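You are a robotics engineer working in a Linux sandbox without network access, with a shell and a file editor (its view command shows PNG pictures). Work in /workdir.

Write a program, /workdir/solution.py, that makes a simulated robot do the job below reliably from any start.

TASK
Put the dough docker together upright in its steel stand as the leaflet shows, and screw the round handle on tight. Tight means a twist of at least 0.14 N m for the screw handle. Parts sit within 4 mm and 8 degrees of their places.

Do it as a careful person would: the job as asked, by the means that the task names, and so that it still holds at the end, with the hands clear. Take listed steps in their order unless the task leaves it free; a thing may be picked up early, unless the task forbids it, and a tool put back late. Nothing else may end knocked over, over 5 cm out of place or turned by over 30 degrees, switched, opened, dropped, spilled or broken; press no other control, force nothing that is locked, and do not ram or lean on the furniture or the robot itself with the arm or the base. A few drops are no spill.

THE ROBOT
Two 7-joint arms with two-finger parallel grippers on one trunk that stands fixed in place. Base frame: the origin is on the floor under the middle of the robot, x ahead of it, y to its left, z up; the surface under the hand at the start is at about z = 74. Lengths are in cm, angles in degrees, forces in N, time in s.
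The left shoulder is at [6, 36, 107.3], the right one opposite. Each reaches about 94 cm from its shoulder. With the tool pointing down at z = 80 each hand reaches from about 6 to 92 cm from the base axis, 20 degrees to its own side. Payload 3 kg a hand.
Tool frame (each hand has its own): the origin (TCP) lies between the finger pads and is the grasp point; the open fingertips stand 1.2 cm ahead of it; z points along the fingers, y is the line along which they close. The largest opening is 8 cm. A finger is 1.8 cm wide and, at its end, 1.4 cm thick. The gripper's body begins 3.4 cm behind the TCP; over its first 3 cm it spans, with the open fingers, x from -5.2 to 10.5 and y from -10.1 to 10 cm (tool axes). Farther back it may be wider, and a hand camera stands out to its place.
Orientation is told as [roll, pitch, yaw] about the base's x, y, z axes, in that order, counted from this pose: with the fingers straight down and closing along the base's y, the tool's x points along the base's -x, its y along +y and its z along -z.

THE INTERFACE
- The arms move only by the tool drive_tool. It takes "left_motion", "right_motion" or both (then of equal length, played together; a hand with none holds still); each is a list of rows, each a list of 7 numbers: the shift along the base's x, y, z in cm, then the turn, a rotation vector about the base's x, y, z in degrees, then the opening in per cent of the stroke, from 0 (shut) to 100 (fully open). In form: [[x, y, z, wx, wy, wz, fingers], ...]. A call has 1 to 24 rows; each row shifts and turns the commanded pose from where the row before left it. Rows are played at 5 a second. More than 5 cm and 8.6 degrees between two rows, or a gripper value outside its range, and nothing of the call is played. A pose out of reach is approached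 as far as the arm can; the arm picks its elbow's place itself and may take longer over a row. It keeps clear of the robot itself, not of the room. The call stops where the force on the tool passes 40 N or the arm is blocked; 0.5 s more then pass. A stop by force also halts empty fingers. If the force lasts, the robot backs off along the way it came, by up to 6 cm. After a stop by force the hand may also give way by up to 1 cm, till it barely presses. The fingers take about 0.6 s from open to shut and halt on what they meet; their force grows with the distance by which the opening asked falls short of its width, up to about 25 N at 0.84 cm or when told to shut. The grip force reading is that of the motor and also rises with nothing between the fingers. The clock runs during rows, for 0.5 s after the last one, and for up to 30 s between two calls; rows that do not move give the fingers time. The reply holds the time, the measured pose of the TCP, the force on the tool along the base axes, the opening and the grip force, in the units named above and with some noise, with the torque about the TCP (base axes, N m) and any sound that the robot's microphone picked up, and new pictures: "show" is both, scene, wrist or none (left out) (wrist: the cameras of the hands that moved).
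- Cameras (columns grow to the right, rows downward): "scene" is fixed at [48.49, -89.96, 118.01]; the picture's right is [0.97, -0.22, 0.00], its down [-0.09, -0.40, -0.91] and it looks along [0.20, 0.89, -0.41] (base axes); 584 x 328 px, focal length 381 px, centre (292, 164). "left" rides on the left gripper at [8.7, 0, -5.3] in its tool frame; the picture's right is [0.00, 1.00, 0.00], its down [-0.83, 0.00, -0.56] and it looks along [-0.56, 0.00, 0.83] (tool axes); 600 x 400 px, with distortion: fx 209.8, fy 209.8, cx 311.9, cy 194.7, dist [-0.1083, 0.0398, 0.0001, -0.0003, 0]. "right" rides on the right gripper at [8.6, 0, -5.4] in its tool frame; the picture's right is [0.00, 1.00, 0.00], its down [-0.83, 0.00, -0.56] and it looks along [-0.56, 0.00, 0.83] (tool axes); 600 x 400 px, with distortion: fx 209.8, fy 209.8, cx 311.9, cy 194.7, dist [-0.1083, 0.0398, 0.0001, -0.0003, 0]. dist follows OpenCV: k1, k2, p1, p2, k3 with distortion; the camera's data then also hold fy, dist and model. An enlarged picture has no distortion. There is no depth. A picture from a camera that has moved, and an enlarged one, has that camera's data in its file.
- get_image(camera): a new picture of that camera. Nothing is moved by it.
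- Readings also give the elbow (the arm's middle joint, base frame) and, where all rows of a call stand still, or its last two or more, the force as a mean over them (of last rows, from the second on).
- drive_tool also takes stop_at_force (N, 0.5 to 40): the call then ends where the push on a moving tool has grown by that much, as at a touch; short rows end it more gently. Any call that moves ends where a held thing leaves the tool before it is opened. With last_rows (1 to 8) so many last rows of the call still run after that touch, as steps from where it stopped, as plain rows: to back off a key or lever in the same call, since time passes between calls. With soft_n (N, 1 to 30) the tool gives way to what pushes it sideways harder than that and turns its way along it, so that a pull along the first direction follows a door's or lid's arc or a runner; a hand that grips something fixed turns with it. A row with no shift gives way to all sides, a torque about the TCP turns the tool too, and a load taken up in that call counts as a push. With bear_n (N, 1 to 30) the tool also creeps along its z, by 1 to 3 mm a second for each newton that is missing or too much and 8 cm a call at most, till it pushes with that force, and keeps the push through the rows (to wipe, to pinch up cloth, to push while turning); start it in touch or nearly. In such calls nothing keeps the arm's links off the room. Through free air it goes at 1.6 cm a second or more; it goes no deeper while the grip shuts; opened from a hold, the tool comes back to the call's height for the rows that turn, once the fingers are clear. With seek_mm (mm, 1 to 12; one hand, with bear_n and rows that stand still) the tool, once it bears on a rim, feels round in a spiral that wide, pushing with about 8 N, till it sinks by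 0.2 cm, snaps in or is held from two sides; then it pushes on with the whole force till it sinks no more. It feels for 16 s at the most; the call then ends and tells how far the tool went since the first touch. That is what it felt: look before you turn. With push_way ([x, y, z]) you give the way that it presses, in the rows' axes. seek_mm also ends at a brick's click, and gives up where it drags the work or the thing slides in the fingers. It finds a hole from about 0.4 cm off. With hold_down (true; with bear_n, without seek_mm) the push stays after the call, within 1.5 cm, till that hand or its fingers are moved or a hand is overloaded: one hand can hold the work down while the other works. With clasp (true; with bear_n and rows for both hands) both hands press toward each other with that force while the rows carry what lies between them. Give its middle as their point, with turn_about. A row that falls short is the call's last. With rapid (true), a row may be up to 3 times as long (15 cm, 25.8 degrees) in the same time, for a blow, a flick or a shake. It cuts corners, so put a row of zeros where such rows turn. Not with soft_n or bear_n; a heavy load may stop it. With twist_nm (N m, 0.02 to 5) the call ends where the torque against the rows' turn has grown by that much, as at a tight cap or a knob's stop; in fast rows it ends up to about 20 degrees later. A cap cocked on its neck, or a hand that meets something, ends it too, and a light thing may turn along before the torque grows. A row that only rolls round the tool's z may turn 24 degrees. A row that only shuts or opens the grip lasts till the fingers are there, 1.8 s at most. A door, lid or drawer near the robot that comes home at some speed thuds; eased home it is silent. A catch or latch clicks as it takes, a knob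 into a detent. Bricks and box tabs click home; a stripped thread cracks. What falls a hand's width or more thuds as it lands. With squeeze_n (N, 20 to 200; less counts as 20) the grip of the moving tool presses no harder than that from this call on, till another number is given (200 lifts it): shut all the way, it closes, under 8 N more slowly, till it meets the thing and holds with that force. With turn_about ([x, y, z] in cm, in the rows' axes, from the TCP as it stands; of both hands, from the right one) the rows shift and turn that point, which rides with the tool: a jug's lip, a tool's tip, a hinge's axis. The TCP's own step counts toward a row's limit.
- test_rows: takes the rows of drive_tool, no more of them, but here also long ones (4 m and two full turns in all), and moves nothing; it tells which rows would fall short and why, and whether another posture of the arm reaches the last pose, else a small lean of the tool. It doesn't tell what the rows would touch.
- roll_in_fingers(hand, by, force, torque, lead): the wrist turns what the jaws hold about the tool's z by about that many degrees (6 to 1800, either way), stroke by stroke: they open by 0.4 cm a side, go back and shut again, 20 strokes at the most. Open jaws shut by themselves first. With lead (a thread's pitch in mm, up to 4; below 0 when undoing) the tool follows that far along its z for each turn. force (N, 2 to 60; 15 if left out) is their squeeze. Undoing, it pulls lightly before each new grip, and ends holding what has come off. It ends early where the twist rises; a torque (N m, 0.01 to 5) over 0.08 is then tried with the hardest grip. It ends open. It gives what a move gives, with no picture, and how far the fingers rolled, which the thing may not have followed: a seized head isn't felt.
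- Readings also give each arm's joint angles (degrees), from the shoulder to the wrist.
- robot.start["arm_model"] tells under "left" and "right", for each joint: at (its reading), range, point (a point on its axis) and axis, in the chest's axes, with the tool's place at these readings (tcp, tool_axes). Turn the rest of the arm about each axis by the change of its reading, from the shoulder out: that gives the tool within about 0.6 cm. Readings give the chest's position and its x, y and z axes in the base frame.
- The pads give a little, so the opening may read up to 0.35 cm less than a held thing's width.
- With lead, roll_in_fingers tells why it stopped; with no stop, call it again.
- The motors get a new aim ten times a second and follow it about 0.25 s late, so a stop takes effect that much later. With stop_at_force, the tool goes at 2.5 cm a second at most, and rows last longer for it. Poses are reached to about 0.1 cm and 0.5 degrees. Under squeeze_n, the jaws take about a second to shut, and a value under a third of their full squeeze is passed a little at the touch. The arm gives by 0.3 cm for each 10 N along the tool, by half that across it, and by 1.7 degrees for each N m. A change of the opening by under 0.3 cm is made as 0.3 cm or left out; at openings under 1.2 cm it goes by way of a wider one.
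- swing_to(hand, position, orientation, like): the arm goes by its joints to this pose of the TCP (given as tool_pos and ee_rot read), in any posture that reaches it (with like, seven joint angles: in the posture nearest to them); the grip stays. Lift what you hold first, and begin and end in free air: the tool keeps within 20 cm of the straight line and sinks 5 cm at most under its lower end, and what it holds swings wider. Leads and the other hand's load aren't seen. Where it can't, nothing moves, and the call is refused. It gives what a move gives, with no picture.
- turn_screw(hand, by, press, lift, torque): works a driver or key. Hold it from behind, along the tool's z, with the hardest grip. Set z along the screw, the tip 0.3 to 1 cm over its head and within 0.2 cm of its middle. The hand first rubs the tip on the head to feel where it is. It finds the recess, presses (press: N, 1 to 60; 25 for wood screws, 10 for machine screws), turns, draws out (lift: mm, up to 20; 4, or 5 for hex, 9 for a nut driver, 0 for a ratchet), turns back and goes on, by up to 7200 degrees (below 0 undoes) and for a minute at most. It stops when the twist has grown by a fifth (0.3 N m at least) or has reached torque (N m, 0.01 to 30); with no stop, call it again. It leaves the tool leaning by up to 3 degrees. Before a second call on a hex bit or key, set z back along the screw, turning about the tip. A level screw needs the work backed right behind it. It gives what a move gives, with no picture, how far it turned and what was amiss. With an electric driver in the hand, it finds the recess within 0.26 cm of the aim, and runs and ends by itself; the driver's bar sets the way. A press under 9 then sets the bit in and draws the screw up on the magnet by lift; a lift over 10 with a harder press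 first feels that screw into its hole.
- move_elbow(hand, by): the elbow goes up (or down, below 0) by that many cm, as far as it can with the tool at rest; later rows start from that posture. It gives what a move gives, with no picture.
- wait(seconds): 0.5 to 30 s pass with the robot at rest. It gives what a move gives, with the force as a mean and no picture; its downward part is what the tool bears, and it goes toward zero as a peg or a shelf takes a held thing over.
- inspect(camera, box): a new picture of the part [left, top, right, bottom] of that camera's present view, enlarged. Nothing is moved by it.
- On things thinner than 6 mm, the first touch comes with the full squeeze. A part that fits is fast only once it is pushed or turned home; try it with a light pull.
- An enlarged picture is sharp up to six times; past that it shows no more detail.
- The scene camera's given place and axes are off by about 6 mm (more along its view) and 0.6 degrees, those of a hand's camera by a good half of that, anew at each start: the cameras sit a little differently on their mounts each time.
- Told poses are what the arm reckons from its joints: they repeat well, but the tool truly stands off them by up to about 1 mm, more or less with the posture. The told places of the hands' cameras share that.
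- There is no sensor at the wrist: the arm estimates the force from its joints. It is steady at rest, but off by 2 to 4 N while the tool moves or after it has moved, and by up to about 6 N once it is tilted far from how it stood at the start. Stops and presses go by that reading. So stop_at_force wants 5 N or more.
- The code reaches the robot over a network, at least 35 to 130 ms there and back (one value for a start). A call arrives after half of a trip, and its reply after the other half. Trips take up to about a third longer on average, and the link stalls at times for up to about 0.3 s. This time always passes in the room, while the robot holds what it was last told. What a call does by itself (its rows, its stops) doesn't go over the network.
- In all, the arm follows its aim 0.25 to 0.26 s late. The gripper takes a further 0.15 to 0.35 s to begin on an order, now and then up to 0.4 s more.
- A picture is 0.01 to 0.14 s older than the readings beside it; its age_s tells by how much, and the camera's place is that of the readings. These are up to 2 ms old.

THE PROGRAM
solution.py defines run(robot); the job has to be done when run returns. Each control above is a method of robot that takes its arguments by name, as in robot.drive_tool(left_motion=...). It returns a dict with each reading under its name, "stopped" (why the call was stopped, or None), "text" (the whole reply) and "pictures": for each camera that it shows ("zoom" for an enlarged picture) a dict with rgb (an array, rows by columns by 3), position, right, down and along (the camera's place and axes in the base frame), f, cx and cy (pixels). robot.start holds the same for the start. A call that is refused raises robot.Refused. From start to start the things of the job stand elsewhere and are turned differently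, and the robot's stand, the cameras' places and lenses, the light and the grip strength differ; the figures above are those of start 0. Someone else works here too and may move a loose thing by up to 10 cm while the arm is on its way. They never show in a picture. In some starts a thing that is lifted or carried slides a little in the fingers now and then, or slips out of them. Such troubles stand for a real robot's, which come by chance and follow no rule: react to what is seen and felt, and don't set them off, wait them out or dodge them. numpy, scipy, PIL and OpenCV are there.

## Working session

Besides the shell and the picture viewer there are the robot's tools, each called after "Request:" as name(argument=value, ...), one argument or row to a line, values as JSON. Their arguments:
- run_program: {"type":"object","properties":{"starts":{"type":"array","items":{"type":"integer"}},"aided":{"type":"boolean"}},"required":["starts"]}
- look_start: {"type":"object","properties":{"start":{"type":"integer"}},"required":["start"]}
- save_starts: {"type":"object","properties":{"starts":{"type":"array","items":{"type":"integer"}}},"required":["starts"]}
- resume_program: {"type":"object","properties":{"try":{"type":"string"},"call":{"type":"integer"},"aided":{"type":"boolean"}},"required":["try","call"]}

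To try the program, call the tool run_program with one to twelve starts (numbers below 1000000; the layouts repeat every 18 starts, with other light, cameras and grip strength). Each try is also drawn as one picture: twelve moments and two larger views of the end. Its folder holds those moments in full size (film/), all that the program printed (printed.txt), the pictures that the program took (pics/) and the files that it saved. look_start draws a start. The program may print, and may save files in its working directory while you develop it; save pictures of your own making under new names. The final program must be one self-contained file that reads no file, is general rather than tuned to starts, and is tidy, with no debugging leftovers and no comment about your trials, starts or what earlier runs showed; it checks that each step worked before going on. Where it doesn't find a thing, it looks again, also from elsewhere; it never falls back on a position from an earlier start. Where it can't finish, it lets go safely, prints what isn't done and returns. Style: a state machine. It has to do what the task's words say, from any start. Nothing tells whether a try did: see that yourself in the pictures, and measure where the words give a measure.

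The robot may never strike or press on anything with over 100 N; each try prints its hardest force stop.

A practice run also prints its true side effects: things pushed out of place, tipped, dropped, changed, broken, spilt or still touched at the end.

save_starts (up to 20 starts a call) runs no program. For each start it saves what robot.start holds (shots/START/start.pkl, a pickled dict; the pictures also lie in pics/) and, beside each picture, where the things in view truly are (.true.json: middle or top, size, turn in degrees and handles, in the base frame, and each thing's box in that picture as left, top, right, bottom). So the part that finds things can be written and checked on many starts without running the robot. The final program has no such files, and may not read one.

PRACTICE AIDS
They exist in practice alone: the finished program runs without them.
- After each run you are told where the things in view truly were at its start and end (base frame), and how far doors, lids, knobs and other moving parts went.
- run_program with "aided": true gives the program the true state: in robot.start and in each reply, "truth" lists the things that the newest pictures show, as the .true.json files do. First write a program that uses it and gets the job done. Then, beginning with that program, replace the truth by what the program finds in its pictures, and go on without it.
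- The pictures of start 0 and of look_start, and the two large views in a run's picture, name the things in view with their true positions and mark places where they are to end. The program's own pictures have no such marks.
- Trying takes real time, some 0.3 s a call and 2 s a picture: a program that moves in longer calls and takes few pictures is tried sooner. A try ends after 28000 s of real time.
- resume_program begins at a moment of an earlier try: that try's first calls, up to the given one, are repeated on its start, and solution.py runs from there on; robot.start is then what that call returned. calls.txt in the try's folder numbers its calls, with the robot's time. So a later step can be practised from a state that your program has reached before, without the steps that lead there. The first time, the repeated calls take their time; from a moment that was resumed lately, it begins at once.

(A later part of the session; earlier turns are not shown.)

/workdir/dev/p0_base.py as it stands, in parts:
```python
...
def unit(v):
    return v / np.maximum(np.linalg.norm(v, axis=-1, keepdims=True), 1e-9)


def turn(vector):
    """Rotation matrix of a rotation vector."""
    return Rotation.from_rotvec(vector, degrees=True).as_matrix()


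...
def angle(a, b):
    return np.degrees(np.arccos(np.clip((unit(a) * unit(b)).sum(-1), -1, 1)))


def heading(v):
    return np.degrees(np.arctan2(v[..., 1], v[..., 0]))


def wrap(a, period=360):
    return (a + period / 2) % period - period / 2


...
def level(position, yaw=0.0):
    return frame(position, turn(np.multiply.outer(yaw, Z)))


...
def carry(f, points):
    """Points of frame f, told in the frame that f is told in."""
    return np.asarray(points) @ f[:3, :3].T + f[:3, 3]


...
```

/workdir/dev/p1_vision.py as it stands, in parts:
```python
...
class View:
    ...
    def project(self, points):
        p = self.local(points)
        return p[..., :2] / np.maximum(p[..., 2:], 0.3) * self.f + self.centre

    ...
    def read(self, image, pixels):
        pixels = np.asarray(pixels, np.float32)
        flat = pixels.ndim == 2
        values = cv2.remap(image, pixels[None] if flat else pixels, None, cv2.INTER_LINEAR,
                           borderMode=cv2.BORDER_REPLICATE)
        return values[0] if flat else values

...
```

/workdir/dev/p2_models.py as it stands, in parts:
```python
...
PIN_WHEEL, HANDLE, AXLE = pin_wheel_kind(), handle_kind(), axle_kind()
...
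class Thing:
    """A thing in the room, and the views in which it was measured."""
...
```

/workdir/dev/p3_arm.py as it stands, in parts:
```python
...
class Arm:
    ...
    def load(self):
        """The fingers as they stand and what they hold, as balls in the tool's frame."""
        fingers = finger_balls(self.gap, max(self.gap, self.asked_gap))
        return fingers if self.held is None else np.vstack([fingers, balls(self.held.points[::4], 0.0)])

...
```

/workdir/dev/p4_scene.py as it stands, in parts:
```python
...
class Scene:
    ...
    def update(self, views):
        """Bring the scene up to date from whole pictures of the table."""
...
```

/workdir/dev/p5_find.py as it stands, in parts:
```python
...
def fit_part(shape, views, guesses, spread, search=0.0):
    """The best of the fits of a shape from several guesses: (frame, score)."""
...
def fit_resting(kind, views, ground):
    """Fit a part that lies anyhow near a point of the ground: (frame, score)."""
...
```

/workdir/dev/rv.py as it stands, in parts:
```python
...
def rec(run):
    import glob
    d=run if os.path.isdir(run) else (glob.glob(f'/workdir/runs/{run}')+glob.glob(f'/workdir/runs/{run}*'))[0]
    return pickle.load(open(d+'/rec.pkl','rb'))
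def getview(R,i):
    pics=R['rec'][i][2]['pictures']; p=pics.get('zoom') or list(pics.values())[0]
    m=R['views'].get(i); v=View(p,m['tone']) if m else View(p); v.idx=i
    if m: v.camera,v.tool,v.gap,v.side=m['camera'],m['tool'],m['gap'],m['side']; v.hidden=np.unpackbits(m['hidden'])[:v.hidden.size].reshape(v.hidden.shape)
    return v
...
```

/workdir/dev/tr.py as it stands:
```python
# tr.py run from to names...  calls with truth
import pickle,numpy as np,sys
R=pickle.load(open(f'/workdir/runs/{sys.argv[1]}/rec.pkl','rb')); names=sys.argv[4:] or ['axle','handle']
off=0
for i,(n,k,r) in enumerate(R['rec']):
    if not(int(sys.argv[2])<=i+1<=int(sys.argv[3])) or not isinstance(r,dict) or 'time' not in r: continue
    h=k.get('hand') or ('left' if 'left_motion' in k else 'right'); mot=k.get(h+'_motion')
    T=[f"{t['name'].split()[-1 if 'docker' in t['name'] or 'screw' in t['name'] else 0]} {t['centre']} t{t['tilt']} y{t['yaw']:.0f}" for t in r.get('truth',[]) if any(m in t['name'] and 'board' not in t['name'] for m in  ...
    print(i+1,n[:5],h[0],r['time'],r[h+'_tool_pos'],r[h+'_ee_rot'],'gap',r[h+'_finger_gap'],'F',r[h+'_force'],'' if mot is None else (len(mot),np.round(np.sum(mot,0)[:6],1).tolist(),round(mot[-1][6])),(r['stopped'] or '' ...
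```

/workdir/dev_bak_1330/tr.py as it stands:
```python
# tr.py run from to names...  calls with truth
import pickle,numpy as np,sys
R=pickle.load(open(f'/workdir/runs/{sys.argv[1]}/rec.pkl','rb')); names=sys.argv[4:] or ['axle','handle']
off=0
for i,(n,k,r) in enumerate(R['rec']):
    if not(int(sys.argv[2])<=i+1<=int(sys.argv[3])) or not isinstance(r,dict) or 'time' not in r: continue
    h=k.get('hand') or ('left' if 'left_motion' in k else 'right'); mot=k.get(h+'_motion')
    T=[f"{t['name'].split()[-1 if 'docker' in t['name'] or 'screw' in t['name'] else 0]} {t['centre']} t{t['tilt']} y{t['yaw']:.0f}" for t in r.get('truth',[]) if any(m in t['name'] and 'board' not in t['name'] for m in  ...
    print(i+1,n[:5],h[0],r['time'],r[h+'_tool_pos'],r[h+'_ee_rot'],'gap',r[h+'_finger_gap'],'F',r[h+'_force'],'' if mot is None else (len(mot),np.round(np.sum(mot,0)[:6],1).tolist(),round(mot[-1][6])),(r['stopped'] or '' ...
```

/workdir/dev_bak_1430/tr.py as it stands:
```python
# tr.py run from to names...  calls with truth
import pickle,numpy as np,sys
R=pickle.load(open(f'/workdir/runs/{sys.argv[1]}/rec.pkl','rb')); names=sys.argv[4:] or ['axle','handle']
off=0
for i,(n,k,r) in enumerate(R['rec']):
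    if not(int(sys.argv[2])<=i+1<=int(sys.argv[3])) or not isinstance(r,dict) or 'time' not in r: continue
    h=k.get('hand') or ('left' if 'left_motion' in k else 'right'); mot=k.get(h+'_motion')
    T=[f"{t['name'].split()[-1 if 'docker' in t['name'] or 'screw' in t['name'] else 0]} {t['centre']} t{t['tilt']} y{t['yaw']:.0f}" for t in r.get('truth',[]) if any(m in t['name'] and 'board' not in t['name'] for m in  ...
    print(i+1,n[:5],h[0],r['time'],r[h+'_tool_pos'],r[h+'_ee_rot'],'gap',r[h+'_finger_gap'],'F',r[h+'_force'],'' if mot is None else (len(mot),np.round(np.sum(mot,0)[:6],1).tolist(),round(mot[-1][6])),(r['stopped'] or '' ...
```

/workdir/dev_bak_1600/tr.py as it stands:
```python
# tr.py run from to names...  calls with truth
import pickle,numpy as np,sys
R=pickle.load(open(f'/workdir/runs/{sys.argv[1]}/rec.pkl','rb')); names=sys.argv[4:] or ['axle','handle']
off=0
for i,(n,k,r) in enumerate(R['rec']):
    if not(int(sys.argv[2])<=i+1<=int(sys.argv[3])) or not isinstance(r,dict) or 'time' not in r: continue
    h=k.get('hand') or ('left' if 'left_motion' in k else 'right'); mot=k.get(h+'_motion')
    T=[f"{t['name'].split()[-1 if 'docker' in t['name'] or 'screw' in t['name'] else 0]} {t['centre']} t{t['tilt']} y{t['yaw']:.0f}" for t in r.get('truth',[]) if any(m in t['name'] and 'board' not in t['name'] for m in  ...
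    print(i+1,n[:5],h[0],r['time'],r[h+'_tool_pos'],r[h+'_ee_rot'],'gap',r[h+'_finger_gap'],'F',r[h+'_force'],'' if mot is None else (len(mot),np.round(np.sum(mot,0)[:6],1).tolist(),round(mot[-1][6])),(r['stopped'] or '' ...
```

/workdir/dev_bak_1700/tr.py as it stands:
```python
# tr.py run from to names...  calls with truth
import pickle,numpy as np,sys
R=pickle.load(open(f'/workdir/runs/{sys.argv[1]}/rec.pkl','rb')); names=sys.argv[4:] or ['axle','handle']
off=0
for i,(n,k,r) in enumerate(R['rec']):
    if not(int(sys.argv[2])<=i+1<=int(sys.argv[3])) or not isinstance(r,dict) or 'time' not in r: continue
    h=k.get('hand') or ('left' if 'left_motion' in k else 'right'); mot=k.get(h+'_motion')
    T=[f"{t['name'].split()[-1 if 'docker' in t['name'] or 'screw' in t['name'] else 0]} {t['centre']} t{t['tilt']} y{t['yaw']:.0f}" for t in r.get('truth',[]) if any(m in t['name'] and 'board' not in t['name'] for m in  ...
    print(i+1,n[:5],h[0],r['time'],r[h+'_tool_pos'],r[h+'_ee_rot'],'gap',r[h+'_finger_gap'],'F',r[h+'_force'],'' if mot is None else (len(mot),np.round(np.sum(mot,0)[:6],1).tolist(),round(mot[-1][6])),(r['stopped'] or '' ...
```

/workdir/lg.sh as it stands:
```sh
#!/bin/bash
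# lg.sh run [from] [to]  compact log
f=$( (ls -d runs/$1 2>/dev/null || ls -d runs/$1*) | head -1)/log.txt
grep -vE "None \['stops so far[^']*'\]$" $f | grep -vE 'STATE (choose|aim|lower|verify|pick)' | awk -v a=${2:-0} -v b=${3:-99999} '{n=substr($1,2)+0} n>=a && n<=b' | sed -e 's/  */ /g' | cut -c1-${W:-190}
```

```bash
cd /workdir && for s in 19 31; do echo == $s; W=200 ./lg.sh 026_start$s 95 | grep -E "axle|STATE (set|push)|bear_n|SETB" | grep -vE "loose|fixtures|probe axle \(-?0\.|score 0\.[01]" | sed -e "s/{'turn_about[^}]*}//" | head -48; done;  echo == 27; W=200 ./lg.sh 026_start27 95 | grep -E "axle|STATE (set|push)|bear_n|SETB" | grep -vE "loose|score 0\.[01]" | head -22; python3 dev/tr.py 026_start27 120 140 axle | cut -c1-250 | tail -5
```

```text
== 19
[131 t150] fit#20 axle [127, 130] [43.87 5.19 74.6 ] axis [-0.67 0.74 -0.05] tilt 93.0 yaw -137.2 score 0.66 (1.1s)
[131 t150] fit#21 axle [127, 130] [43.7 6.15 73.61] axis [-0.65 0.75 -0.09] tilt 95.0 yaw -137.9 score 0.69 (0.9s)
[143 t164] fit#22 axle [133, 136, 139, 142] [43.69 5.71 74.39] axis [-0.66 0.75 -0.01] tilt 90.8 yaw -138.4 score 0.39 (0.5s)
[143 t164] fit#23 axle [127, 130] [43.74 6.1 73.61] axis [-0.66 0.75 -0.08] tilt 94.8 yaw -137.9 score 0.68 (0.0s)
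[143 t164] plan axle left [ 49.6 -0.69 75.48 3.19 0.18 -48.55] held [8.96 0. 1.9 ] tau 95 gap 1.5 cost 13.2 without [] (5.3s)
[147 t176] fit#24 axle [127, 130, 146] [43.54 5.69 73.62] axis [-0.66 0.75 -0.08] tilt 94.7 yaw -137.6 score 0.50 (0.1s)
[152 t182] STATE set_down 0
[156 t184] inhand#25 axle [155] [6.83 0.01 4.12] moved [-2.19 0. 2.15] [ -0.42 -13.34 -0.04] scores [0.14 0. 0.58 0.69 0.05 0.38 0.54 0.51 0.09 0.63 0.09 0. ] gap 0.9
[159 t188] inhand#26 axle [158] [6.77 0.01 4.08] moved [-0.06 0. -0.04] [ 0.06 0.32 -0.04] scores [0.53 0.55 0.19 0.28 0.13 0.13] gap 0.9
[172 t203] fit#27 axle [168, 171] [40.66 -0.78 74.58] axis [-0.7 0.71 -0.1 ] tilt 95.7 yaw -134.3 score 0.57 (0.8s)
[172 t203] fit#28 axle [168, 171] [40.55 -0.38 74.18] axis [-0.7 0.71 -0.08] tilt 94.8 yaw -134.2 score 0.61 (0.9s)
[172 t203] fit#29 axle [168, 171] [40.08 0.45 73.75] axis [-0.7 0.71 -0.08] tilt 94.7 yaw -134.5 score 0.63 (0.9s)
[183 t216] fit#30 axle [174, 177, 180, 182] [40.23 -0.02 73.69] axis [-0.71 0.7 -0.07] tilt 94.0 yaw -135.6 score 0.32 (0.5s)
[183 t216] fit#31 axle [168, 171] [40.09 0.47 73.75] axis [-0.7 0.71 -0.08] tilt 94.7 yaw -134.5 score 0.63 (0.0s)
[183 t216] plan axle left [ 46.44 -5.86 75.61 -4.15 5.25 -46.14] held [8.76 0. 2.68] tau 100 gap 1.8 cost 8.9 without [] (1.1s)
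[187 t223] fit#32 axle [168, 171, 186] [39.75 0.14 73.76] axis [-0.7 0.71 -0.08] tilt 94.8 yaw -134.2 score 0.51 (0.1s)
[194 t230] STATE set_down 0
[198 t233] inhand#33 axle [197] [6.68 0.02 5.35] moved [-2.07 0.02 2.58] [ 0.83 -17.59 0.57] scores [0. 0. 0.53 0.41 0. 0.43 0.47 0.46 0.34 0. 0.07 0. ] gap 0.9
[201 t236] inhand#34 axle [200] [6.88 0.02 5.31] moved [ 0.2 0. -0.04] [ 1.03 -0.28 0.43] scores [0.46 0.52 0.34 0. 0.11 0. ] gap 0.9
[214 t250] fit#35 axle [210, 213] [41.47 -1.2 74.2 ] axis [-0.7 0.71 -0.09] tilt 95.1 yaw -134.4 score 0.61 (0.8s)
[214 t250] fit#36 axle [210, 213] [41.19 -0.23 73.36] axis [-0.69 0.72 -0.1 ] tilt 95.9 yaw -135.1 score 0.63 (0.9s)
[226 t263] fit#37 axle [216, 219, 222, 225] [41.1 -0.52 73.57] axis [-0.69 0.72 -0.07] tilt 93.7 yaw -137.5 score 0.32 (0.5s)
[226 t263] fit#38 axle [210, 213] [41.23 -0.18 73.36] axis [-0.69 0.72 -0.1 ] tilt 96.0 yaw -135.4 score 0.61 (0.0s)
[226 t263] plan axle left [ 47.38 -6.68 75.42 1.69 -0.98 -46.2 ] held [8.98 0. 1.9 ] tau 95 gap 1.5 cost 13.1 without [] (3.2s)
[230 t274] fit#39 axle [210, 213, 229] [41.8 -0.4 73.37] axis [-0.69 0.72 -0.08] tilt 94.9 yaw -135.0 score 0.34 (0.1s)
[230 t274] SETBACK the axle is not where it was
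[264 t311] fit#42 axle [260, 263] [41.52 -0.56 74.34] axis [-0.71 0.71 -0.01] tilt 90.7 yaw -135.0 score 0.70 (0.7s)
[274 t321] fit#43 axle [266, 268, 270, 273] [41.24 -0.8 74.92] axis [-0.71 0.7 0.02] tilt 88.6 yaw 44.2 score 0.46 (0.4s)
[274 t321] fit#44 axle [266, 268, 270, 273] [41.23 -0.76 74.93] axis [-0.71 0.7 0.02] tilt 88.8 yaw 44.4 score 0.50 (0.0s)
[274 t321] plan axle left [ 43.46 -2.78 75.98 -6.61 11.14 -45.78] held [2.74 0. 1.62] tau 100 gap 2.8 cost 4.9 without [] (6.7s)
[278 t335] fit#45 axle [266, 268, 270, 273, 277] [41.1 -0.92 74.95] axis [-0.71 0.7 0.03] tilt 88.1 yaw 43.8 score 0.26 (0.2s)
[278 t335] SETBACK the axle is not where it was
[318 t381] fit#48 axle [314, 317] [41.25 -1.29 74.67] axis [-0.71 0.7 -0.04] tilt 92.5 yaw 37.6 score 0.62 (0.8s)
[318 t381] fit#49 axle [314, 317] [41.32 -0.85 73.92] axis [-0.71 0.7 -0.04] tilt 92.3 yaw 39.6 score 0.64 (0.9s)
[328 t394] fit#50 axle [320, 322, 324, 327] [41.24 -0.76 75.09] axis [-0.71 0.7 0.02] tilt 89.0 yaw -134.8 score 0.62 (0.2s)
[328 t394] fit#51 axle [320, 322, 324, 327] [41.08 -0.84 75.58] axis [-0.72 0.7 0.04] tilt 87.6 yaw -134.3 score 0.60 (0.0s)
[328 t394] plan axle right [ 43.2 -2.96 76.15 -6.99 47.42 130.55] held [-2.45 0. -1.83] tau 40 gap 2.8 cost 4.9 without [] (6.1s)
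[330 t405] fit#52 axle [320, 322, 324, 327, 329] [40.97 -0.95 76.02] axis [-0.71 0.7 0.03] tilt 88.5 yaw -134.7 score 0.54 (0.1s)
[344 t418] inhand#53 axle [343] [-1.85 -0.1 -2.36] moved [ 0.56 -0.1 -0.45] [ -3.47 -21.15 -4.86] scores [0.15 0.12 0.87 0.13 0.11 0.12 0.5 0.83 0.14 0.2 0.45 0.33 0.82 0.83 0.09 0.22 0.82 0.5 ] gap 0
[350 t427] probe axle (0, 0) sunk 4.54 of 4.65
[357 t435] fit#55 axle [354, 356] [64.52 -3.44 94.67] axis [ 0. -0.01 1. ] tilt 0.4 yaw -0.0 score 0.58 (0.1s)
== 31
[130 t156] fit#18 axle [126, 129] [ 48.38 -11.97 76.44] axis [-0.44 -0.89 0.11] tilt 83.5 yaw -26.7 score 0.61 (0.9s)
[130 t156] fit#19 axle [126, 129] [ 49.16 -12.36 76.25] axis [-0.4 -0.91 0.12] tilt 83.2 yaw -24.5 score 0.56 (0.9s)
[140 t166] fit#20 axle [132, 134, 136, 139] [ 48.55 -11.88 77.33] axis [-0.42 -0.9 0.14] tilt 81.8 yaw -24.6 score 0.26 (0.5s)
[140 t166] fit#21 axle [126, 129] [ 48.9 -12.22 76.44] axis [-0.41 -0.9 0.13] tilt 82.6 yaw -25.2 score 0.56 (0.0s)
[140 t166] plan axle left [ 50.16 -9.53 76.35 -5.77 42.44 -119.14] held [-2.13 0. -2.08] tau 40 gap 2.8 cost 3.7 without [] (2.9s)
[144 t174] fit#22 axle [126, 129, 143] [ 49.25 -12.23 76.43] axis [-0.39 -0.91 0.12] tilt 83.3 yaw -23.7 score 0.52 (0.1s)
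[155 t188] inhand#23 axle [154] [-2.7 0.03 -2.5 ] moved [-0.55 0.04 -0.33] [ 9.03 1.67 10.31] scores [0.42 0.58 0.26 0.21 0.31 0.16] gap 0.97
[162 t195] probe axle (0, 0) sunk 0.37 of 4.71
[205 t233] probe axle (0, 0) sunk 0.39 of 4.71
[206 t235] drive_tool left  pos [64.36, 1.75, 95.02] [-0.1, -41.9, 
[211 t239] probe axle (0, 0) sunk 0.39 of 4.71
[212 t244] drive_tool left  pos [64.69, 1.64, 95.03] [-0.2, -41.9, -
[212 t244] SETBACK the axle does not find its way in
[239 t276] inhand#25 axle [238] [-2.76 0.18 -2.41] moved [-0.07 0.15 0.1 ] [3.68 2.06 2.52] scores [0.53 0.53 0.13 0.33 0.59 0.37] gap 0.97
[245 t283] probe axle (0, 0) sunk 0.03 of 4.65
[286 t318] probe axle (0, 0) sunk 0.05 of 4.65
[287 t319] drive_tool left  pos [64.45, 1.77, 95.35] [0.8, -43.9, 
[292 t323] probe axle (0, 0) sunk 0.04 of 4.65
[293 t328] drive_tool left  pos [64.81, 1.6, 95.33] [0.8, -42.7, 
[293 t328] SETBACK the axle does not find its way in
[294 t329] STATE set_down 0
[297 t332] inhand#27 axle [296] [-2.72 0.22 -2.02] moved [0.04 0.04 0.38] [1.58 0.8 2.02] scores [0.68 0.69 0.14 0.27 0.59 0.47] gap 0.97
[310 t348] fit#28 axle [306, 309] [48.32 -3.82 93.6 ] axis [-0.01 -0.01 1. ] tilt 0.5 yaw -32.9 score 0.63 (0.0s)
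[320 t356] fit#29 axle [312, 314, 316, 319] [48.26 -3.78 93.54] axis [-0.01 -0.01 1. ] tilt 0.6 yaw 78.4 score 0.60 (0.2s)
[320 t356] plan axle left [ 48.27 -3.76 90.89 0.07 0.53 -131.65] held [-0. 0. -2.7] tau 0 gap 2.8 cost 2.0 without [] (2.7s)
[324 t368] fit#30 axle [312, 314, 316, 319, 323] [48.25 -3.8 93.56] axis [-0.01 -0. 1. ] tilt 0.4 yaw 78.1 score 0.61 (0.1s)
[334 t380] inhand#31 axle [333] [ 0.01 0.09 -2.76] moved [ 0.01 0.1 -0.02] [ 0.43 -1.56 -5. ] scores [0.63 0.63 0.12 0.11 0.62 0.59] gap 0.97
[338 t386] probe axle (0, 0) sunk 4.57 of 4.73
[344 t392] fit#33 axle [341, 343] [64.48 1.56 94.65] axis [-0. 0. 1.] tilt 0.2 yaw -0.3 score 0.73 (0.0s)
== 27
[112 t138] fixtures stand [69.71 -3.53] 0.4 0.71; leaflet [85.14 -1.64] -1.9 0.91; axle board [ 68.19 -28.13] -1.0 0.65; pin wheel board [69.41 21.36] 8.5 0.75
[124 t151] fit#17 axle [121, 123] [77.35 3.59 72.36] axis [-0.26 0.95 -0.19] tilt 101.2 yaw -162.1 score 0.65 (0.8s)
[124 t151] fit#18 axle [121, 123] [78.34 3.94 70.2 ] axis [-0.2 0.93 -0.3 ] tilt 107.5 yaw -164.0 score 0.73 (1.0s)
[128 t156] fit#19 axle [125, 127] [78.03 4.13 70.61] axis [-0.23 0.94 -0.25] tilt 104.6 yaw -164.5 score 0.61 (0.2s)
[132 t160] plan axle None without [] (1.6s)
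[132 t160] plan axle None without ['spacer'] (1.6s)
[132 t160] SETBACK no axle is in sight and within reach
[153 t184] fixtures stand [69.71 -3.53] 0.4 0.71; leaflet [85.13 -1.66] -1.8 0.91; axle board [ 68.17 -28.16] -1.0 0.65; pin wheel board [69.4 21.36] 8.5 0.74
[153 t184] plan axle None without [] (1.6s)
[153 t184] plan axle None without ['spacer'] (1.5s)
[153 t184] SETBACK no axle is in sight and within reach
[180 t219] fixtures stand [69.71 -3.53] 0.4 0.71; leaflet [85.25 -1.59] -2.0 0.85; axle board [ 68.25 -28.1 ] -0.9 0.66; pin wheel board [69.45 21.33] 8.5 0.76
[180 t219] plan axle None without [] (1.6s)
[180 t219] plan axle None without ['spacer'] (1.5s)
[180 t219] SETBACK no axle is in sight and within reach
[199 t243] fixtures stand [69.71 -3.53] 0.4 0.71; leaflet [85.14 -1.65] -1.9 0.92; axle board [ 68.18 -28.13] -1.0 0.64; pin wheel board [69.41 21.37] 8.5 0.74
[199 t243] plan axle None without [] (1.5s)
[199 t243] plan axle None without ['spacer'] (1.5s)
[199 t243] SETBACK no axle is in sight and within reach
[227 t278] fixtures stand [69.71 -3.53] 0.4 0.71; leaflet [85.21 -1.6 ] -1.9 0.85; axle board [ 68.21 -28.14] -0.8 0.66; pin wheel board [69.44 21.32] 8.5 0.75
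[227 t278] plan axle None without [] (1.5s)
[227 t278] plan axle None without ['spacer'] (1.5s)
133 drive r 165.0 [72.43, -28.69, 103.98] [-0.1, 0.2, 17.4] gap 8.0 F [-0.3, 0.1, -3.3] (3, [0.0, 0.0, 5.0, 0.0, 0.0, 0.0], 100)   | axle [78.9, -5.3, 75.3] t89 y112
134 drive r 167.1 [42.02, -36.07, 102.0] [0.2, -0.3, 0.1] gap 8.0 F [0.0, 0.4, -3.2] (8, [-30.4, -7.3, -2.0, 0.1, -0.2, -17.4], 100)   | axle [78.9, -5.3, 75.3] t89 y112
135 drive l 167.9 [41.98, 35.97, 101.99] [0.1, 0.1, 0.0] gap 7.97 F [1.7, 0.6, -1.0] (1, [0.0, 0.0, 0.0, 0.0, 0.0, 0.0], 100)   | axle [78.9, -5.3, 75.3] t89 y112
137 drive l 170.0 [66.07, 36.03, 102.0] [0.0, 0.2, 0.0] gap 7.97 F [-1.1, 2.0, -0.9] (7, [24.0, 0.0, 0.0, 0.0, 0.0, 0.0], 100)   | axle [78.9, -5.3, 75.3] t89 y112
139 drive l 172.0 [65.99, 9.99, 101.95] [0.2, 0.2, 0.0] gap 7.97 F [0.5, 1.4, -1.2] (7, [0.0, -26.0, 0.0, 0.0, 0.0, 0.0], 100)   | axle [78.9, -5.3, 75.3] t89 y112
```

```bash
cd /workdir && python3 dev/rv.py 026_start19 3 0.9 f21 f22; python3 dev/tr.py 026_start19 127 128 axle | cut -c100-; python3 - <<'EOF'
import pickle
R=pickle.load(open('/workdir/runs/026_start19/rec.pkl','rb'))
for i in (127,133,139,168,260): print([t for t in R['rec'][i][2]['truth'] if t['name']=='docker axle'])
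EOF
```

```text
12.5, 0.0, 0.0, 0.0, 19.2], 100)   | axle [49.9, -1.6, 75.3] t89 y132
[{'name': 'docker axle', 'centre': [49.9, -1.6, 75.3], 'size': [2.6, 2.6, 19.6], 'yaw': 132.0, 'tilt': 89, 'foot_top_z': [73.9, 76.8]}]
[{'name': 'docker axle', 'centre': [49.9, -1.6, 75.3], 'size': [2.6, 2.6, 19.6], 'yaw': 132.0, 'tilt': 89, 'foot_top_z': [73.9, 76.8]}]
[{'name': 'docker axle', 'centre': [49.9, -1.6, 75.3], 'size': [2.6, 2.6, 19.6], 'yaw': 132.0, 'tilt': 89, 'foot_top_z': [73.9, 76.8]}]
[{'name': 'docker axle', 'centre': [46.8, -6.8, 75.3], 'size': [2.6, 2.6, 19.6], 'yaw': 135.0, 'tilt': 89, 'foot_top_z': [73.9, 76.8]}]
[{'name': 'docker axle', 'centre': [47.7, -7.6, 75.3], 'size': [2.6, 2.6, 19.6], 'yaw': 135.0, 'tilt': 89, 'foot_top_z': [73.9, 76.8]}]
```

View /tmp/m.png

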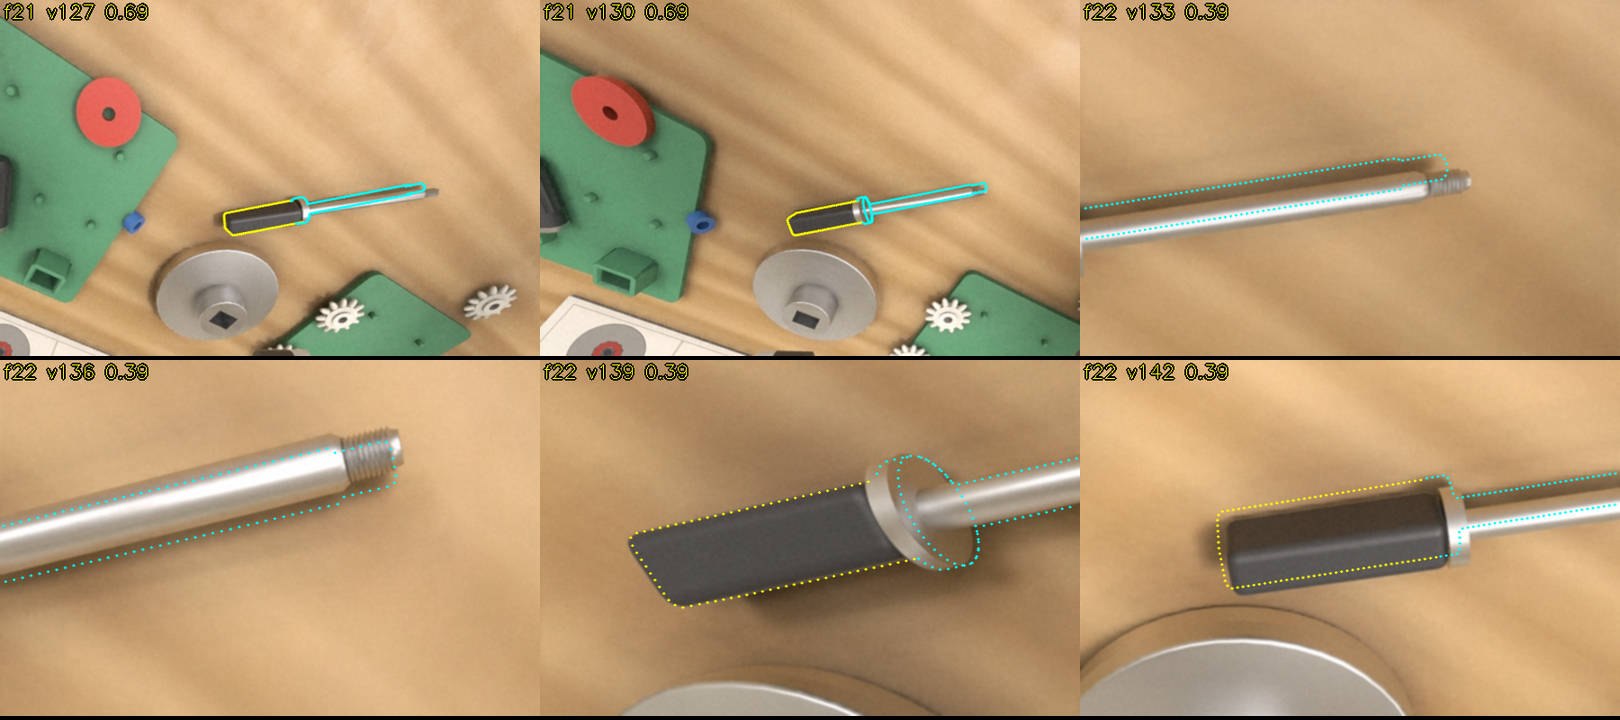

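```bash
cd /workdir && export OMP_NUM_THREADS=1 OPENBLAS_NUM_THREADS=1 && cat > dev/t19.py <<'EOF'
# lying axle fits against the truth
exec(open('/workdir/dev/rv.py').read().split("if __name__")[0])
import glob
CASES=[]
if os.path.exists('/tmp/t19.pkl'): CASES=pickle.load(open('/tmp/t19.pkl','rb'))
else:
  for run in sorted(glob.glob('/workdir/runs/02[46]*')):
    R=rec(run); seen=set(); cnt={}
    for n,f in enumerate(R['fits']):
        if len(f)==5 or f[0]!='axle' or len(f[1]) not in (2,4) or tuple(f[1]) in seen or (f[3]<.4 and len(f[1])==2): continue
        name,idx,place,score=f; T=[t for t in R['rec'][idx[0]][2].get('truth',[]) if t['name']=='docker axle']
        if not T or T[0]['tilt']<45: continue
        seen.add(tuple(idx)); V=[getview(R,i) for i in idx]
        if len(idx)==2: CASES.append([run[-11:],n,{k:getattr(v,k) for k in ()},[v.__dict__ for v in V],T[0],None])
        elif CASES and CASES[-1][0]==run[-11:]: CASES[-1][5]=[v.__dict__ for v in V]
  pickle.dump(CASES,open('/tmp/t19.pkl','wb'))
def mk(d): v=object.__new__(View); v.__dict__.update(d); return v
def err(place,T):
    ax=turn(Z*T['yaw'])@turn(Y*T['tilt'])@Z
    if ax@place[:3,2]<0: ax=ax*[-1,-1,1]
    side=unit(np.cross(Z,ax)); out=[]
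    for z in (-3,-16):
        e=carry(place,Z*z)-(np.array(T['centre'])+ax*(z+9.8)); out+=[e@side,e[2]]
    return np.round(out+[e@ax],1)
if len(sys.argv)>1: exec(sys.argv[1])
for run,n,_,V,T,W in CASES:
    V=[mk(v) for v in V]; ax=turn(Z*T['yaw'])@X
    R0=min((np.array(T['centre'])+s*6.3*ax for s in (1,-1)),key=lambda p:sum(v.read(v.logs,v.project(p[None])).mean() for v in V))
    ground=np.r_[R0[:2]+[.5,-.4],74+1.2*(R0[2]>76.1)]
    p,s=fit_resting(AXLE,V,ground); line=f'{run} {n} t{T["tilt"]} {err(p,T)} {s:.2f}'
    if W:
        W=[mk(v) for v in W]
        p,s=fit_part(Thing(AXLE,p).shape,W,[p@level((0,0,0),a) for a in range(0,180,20)],(0.5,0.5,0.5,3,3,3),0.8); line+=f' ends {err(p,T)} {s:.2f} roll {angle(p[:3,0],Z):.0f}'
    print(line,flush=True)
EOF
python3 dev/t19.py > /tmp/o1.txt & python3 dev/t19.py "AXLE.shape=Shape('grey',AXLE.shape.bodies,AXLE.shape.lines)" > /tmp/o2.txt; wait; cat /tmp/o1.txt; echo; cat /tmp/o2.txt
```

```text
024_start19 20 t87 [ 4.9 -1.   4.8 -0.7 14.2] 0.27
024_start19 26 t87 [-10.6  -0.8  -1.1  -0.1   0.8] 0.18
024_start19 30 t95 [13.  -0.9  0.3 -1.6 15.4] 0.23
024_start19 37 t95 [-12.8   1.3   0.1  -0.4  -2.1] 0.21
024_start19 42 t95 [-12.2   0.5   0.8  -1.2  -3.2] 0.23
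024_start19 49 t95 [14.2 -0.5  1.5 -2.  15.8] 0.27
024_start19 54 t95 [13.  -0.8  0.3 -1.7 15.4] 0.23
024_start19 60 t95 [-12.7   0.9   0.2  -0.9  -2.6] 0.21
024_start22 15 t88 [-0.2 -0.2 -0.2 -0.3  0.2] 0.84
026_start19 20 t89 [-0.6 -1.6 -0.3 -0.2  0.2] 0.69 ends [-0.3 -1.  -0.1 -0.6 -0.2] 0.36 roll 92
026_start19 27 t89 [-0.4 -1.5 -0.3 -0.1  0.1] 0.62 ends [-0.5 -1.  -0.4 -0.3 -0.3] 0.34 roll 33
026_start19 35 t89 [-0.1 -1.   0.1  0.3 -0.8] 0.61 ends [-0.1 -0.7 -0.  -0.2 -0.7] 0.40 roll 62
026_start19 42 t89 [-0.6 -1.  -0.6 -0.7 -0.5] 0.71 ends [-0.3 -0.6 -0.3 -0.6 -0.4] 0.46 roll 51
026_start19 48 t89 [ 0.3  0.5 -0.4 -0.6 -0.7] 0.68 ends [-0.   0.  -0.2 -0.3 -0.4] 0.45 roll 94
026_start22 15 t87 [ 8.4 -2.5 -3.1 -1.1 17.3] 0.33 ends [ 8.4 -2.5 -3.1 -1.1 17.3] 0.00 roll 104
026_start27 17 t89 [-2.3 -4.1 -0.4 -0.3 -0.1] 0.72
026_start27 19 t89 [-0.6  0.1  0.3  0.9 -1.1] 0.38
026_start31 18 t87 [ 3.1 12.2  2.6  4.  -8.4] 0.71 ends [ 3.1 12.2  2.6  4.  -8.4] 0.00 roll 112

024_start19 20 t87 [-14.6   5.4  -1.6   6.8  -0.6] 0.16
024_start19 26 t87 [-6.7 -0.2  6.3 -0.1  6. ] 0.62
024_start19 30 t95 [14.1 -0.2  1.3 -2.  15.9] 0.23
024_start19 37 t95 [-12.8   0.3   0.1  -1.1  -2.5] 0.20
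024_start19 42 t95 [13.6 -0.1  0.8 -2.1 15.7] 0.22
024_start19 49 t95 [-12.2  -0.3   0.7  -1.9  -3.2] 0.20
024_start19 54 t95 [13.7 -0.   0.9 -1.9 15.5] 0.22
024_start19 60 t95 [-13.3  -1.4  -0.4  -2.9  -3.8] 0.21
024_start22 15 t88 [-0.2 -0.2 -0.2 -0.2  0.2] 0.88
026_start19 20 t89 [-1.2 -1.7 -0.7 -0.8 -0.5] 0.71 ends [-1.  -1.3 -1.  -1.1 -0.5] 0.21 roll 42
026_start19 27 t89 [-0.3 -0.2 -0.3 -0.1  0. ] 0.68 ends [-0.2 -0.3 -0.2 -0.3 -0.2] 0.39 roll 90
026_start19 35 t89 [-0.7 -1.  -0.7 -0.9 -0.5] 0.69 ends [-0.2 -0.9 -0.3 -1.1 -0.9] 0.30 roll 14
026_start19 42 t89 [-0.3 -0.2 -0.3 -0.1 -0. ] 0.72 ends [-0.1 -0.2 -0.2 -0.2 -0. ] 0.37 roll 16
026_start19 48 t89 [-0.7 -0.9 -0.7 -0.8 -0.5] 0.71 ends [-0.6 -0.9 -0.6 -0.7 -0.6] 0.43 roll 94
026_start22 15 t87 [-8.9  0.2  4.1  0.2  6.2] 0.48 ends [-8.7 -0.3  4.3 -0.5  5.9] 0.27 roll 54
026_start27 17 t89 [-0.3 -0.2 -0.3 -0.1 -0.1] 0.83
026_start27 19 t89 [ 9.9 -3.5 15.7 -3.3 -6.4] 0.61
026_start31 18 t87 [-3.8 -0.9  8.4 -2.6  3. ] 0.38 ends [-3.5 -0.3  8.6 -2.7  2.7] 0.07 roll 129
```

```bash
cd /workdir && export OMP_NUM_THREADS=1 OPENBLAS_NUM_THREADS=1 && rm /tmp/t19.pkl && python3 - <<'EOF'
s=open('/workdir/dev/t19.py').read()
s=s.replace("        seen.add(tuple(idx)); V=","        T[0]['yaw']=min(T[0]['yaw']+np.arange(4)*90,key=lambda a:abs(wrap(a-heading(place[:3,2])))); seen.add(tuple(idx)); V=")
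s=s.replace("""    R0=min((np.array(T['centre'])+s*6.3*ax for s in (1,-1)),key=lambda p:sum(v.read(v.logs,v.project(p[None])).mean() for v in V))""","""    R0=np.array(T['centre'])-6.3*ax""")
open('/workdir/dev/t19.py','w').write(s)
EOF
python3 dev/t19.py "CASES=[]"; python3 dev/t19.py > /tmp/o1.txt & python3 dev/t19.py "AXLE.shape=Shape('grey',AXLE.shape.bodies,AXLE.shape.lines)" > /tmp/o2.txt; wait; cat /tmp/o1.txt; echo; cat /tmp/o2.txt
```

```text
024_start19 20 t87 [-0.2 -0.6 -0.2 -0.2 -0.2] 0.63
024_start19 26 t87 [-0.3 -0.8 -0.1 -0.2 -1. ] 0.62
024_start19 30 t95 [ 0.7 -0.6  0.1 -0.2 -0. ] 0.57
024_start19 37 t95 [ 0.6 -0.4  0.1 -0.2  0. ] 0.54
024_start19 42 t95 [ 0.7 -0.6  0.1 -0.2 -0. ] 0.60
024_start19 49 t95 [ 0.6 -0.4  0.1 -0.2  0. ] 0.57
024_start19 54 t95 [ 0.6 -0.4  0.1 -0.2 -0.1] 0.60
024_start19 60 t95 [ 0.5 -0.3  0.1 -0.2  0. ] 0.57
024_start22 15 t88 [-0.2 -0.2 -0.2 -0.3  0.2] 0.84
026_start19 20 t89 [-0.6 -1.6 -0.3 -0.2  0.2] 0.69 ends [-0.3 -1.  -0.1 -0.6 -0.2] 0.36 roll 92
026_start19 27 t89 [-0.4 -1.5 -0.3 -0.1  0.1] 0.62 ends [-0.5 -1.  -0.4 -0.3 -0.3] 0.34 roll 33
026_start19 35 t89 [-0.1 -1.   0.1  0.3 -0.8] 0.61 ends [-0.1 -0.7 -0.  -0.2 -0.7] 0.40 roll 62
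026_start19 42 t89 [-0.6 -1.  -0.6 -0.7 -0.5] 0.71 ends [-0.3 -0.6 -0.3 -0.6 -0.4] 0.46 roll 51
026_start19 48 t89 [ 0.3  0.5 -0.4 -0.6 -0.7] 0.68 ends [-0.   0.  -0.2 -0.3 -0.4] 0.45 roll 94
026_start22 15 t87 [ 0.2 -1.2 -0.1 -0.6 -0.4] 0.68 ends [ 0.1 -0.3 -0.1 -0.3 -0.2] 0.55 roll 162
026_start27 17 t89 [-2.3 -4.1 -0.4 -0.3 -0.1] 0.72
026_start27 19 t89 [-0.4  0.7 -0.8  1.8 13.5] 0.48
026_start31 18 t87 [-0.5  0.1  0.4 -0.5 -0.5] 0.62 ends [-0.1 -0.2  0.2 -0.8 -0.5] 0.25 roll 90

024_start19 20 t87 [-0.2 -0.3 -0.2 -0.2 -0.2] 0.66
024_start19 26 t87 [-0.2 -0.2 -0.2 -0.1 -0.1] 0.62
024_start19 30 t95 [ 0.5 -0.3  0.2 -0.3 -0. ] 0.70
024_start19 37 t95 [ 0.5 -0.2  0.1 -0.2  0. ] 0.74
024_start19 42 t95 [ 0.5 -0.3  0.1 -0.2 -0. ] 0.75
024_start19 49 t95 [ 0.5 -0.3  0.1 -0.2  0. ] 0.72
024_start19 54 t95 [ 0.5 -0.3  0.2 -0.3 -0.1] 0.76
024_start19 60 t95 [ 0.5 -0.2  0.1 -0.2  0. ] 0.75
024_start22 15 t88 [-0.2 -0.2 -0.2 -0.2  0.2] 0.88
026_start19 20 t89 [-1.2 -1.7 -0.7 -0.8 -0.5] 0.71 ends [-1.  -1.3 -1.  -1.1 -0.5] 0.21 roll 42
026_start19 27 t89 [-0.3 -0.2 -0.3 -0.1  0. ] 0.68 ends [-0.2 -0.3 -0.2 -0.3 -0.2] 0.39 roll 90
026_start19 35 t89 [-0.7 -1.  -0.7 -0.9 -0.5] 0.69 ends [-0.2 -0.9 -0.3 -1.1 -0.9] 0.30 roll 14
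026_start19 42 t89 [-0.3 -0.2 -0.3 -0.1 -0. ] 0.72 ends [-0.1 -0.2 -0.2 -0.2 -0. ] 0.37 roll 16
026_start19 48 t89 [-0.7 -0.9 -0.7 -0.8 -0.5] 0.71 ends [-0.6 -0.9 -0.6 -0.7 -0.6] 0.43 roll 94
026_start22 15 t87 [ 0.1 -0.1 -0.  -0.2 -0.8] 0.73 ends [-0.2 -0.7 -0.3 -0.8 -0.8] 0.44 roll 56
026_start27 17 t89 [-0.3 -0.2 -0.3 -0.1 -0.1] 0.83
026_start27 19 t89 [-0.2 -0.  -0.3 -0.1 -0.1] 0.69
026_start31 18 t87 [ 0.4 -0.5  0.3 -0.4  0.1] 0.79 ends [ 0.2 -0.4  0.1 -0.4  0.1] 0.49 roll 49
```

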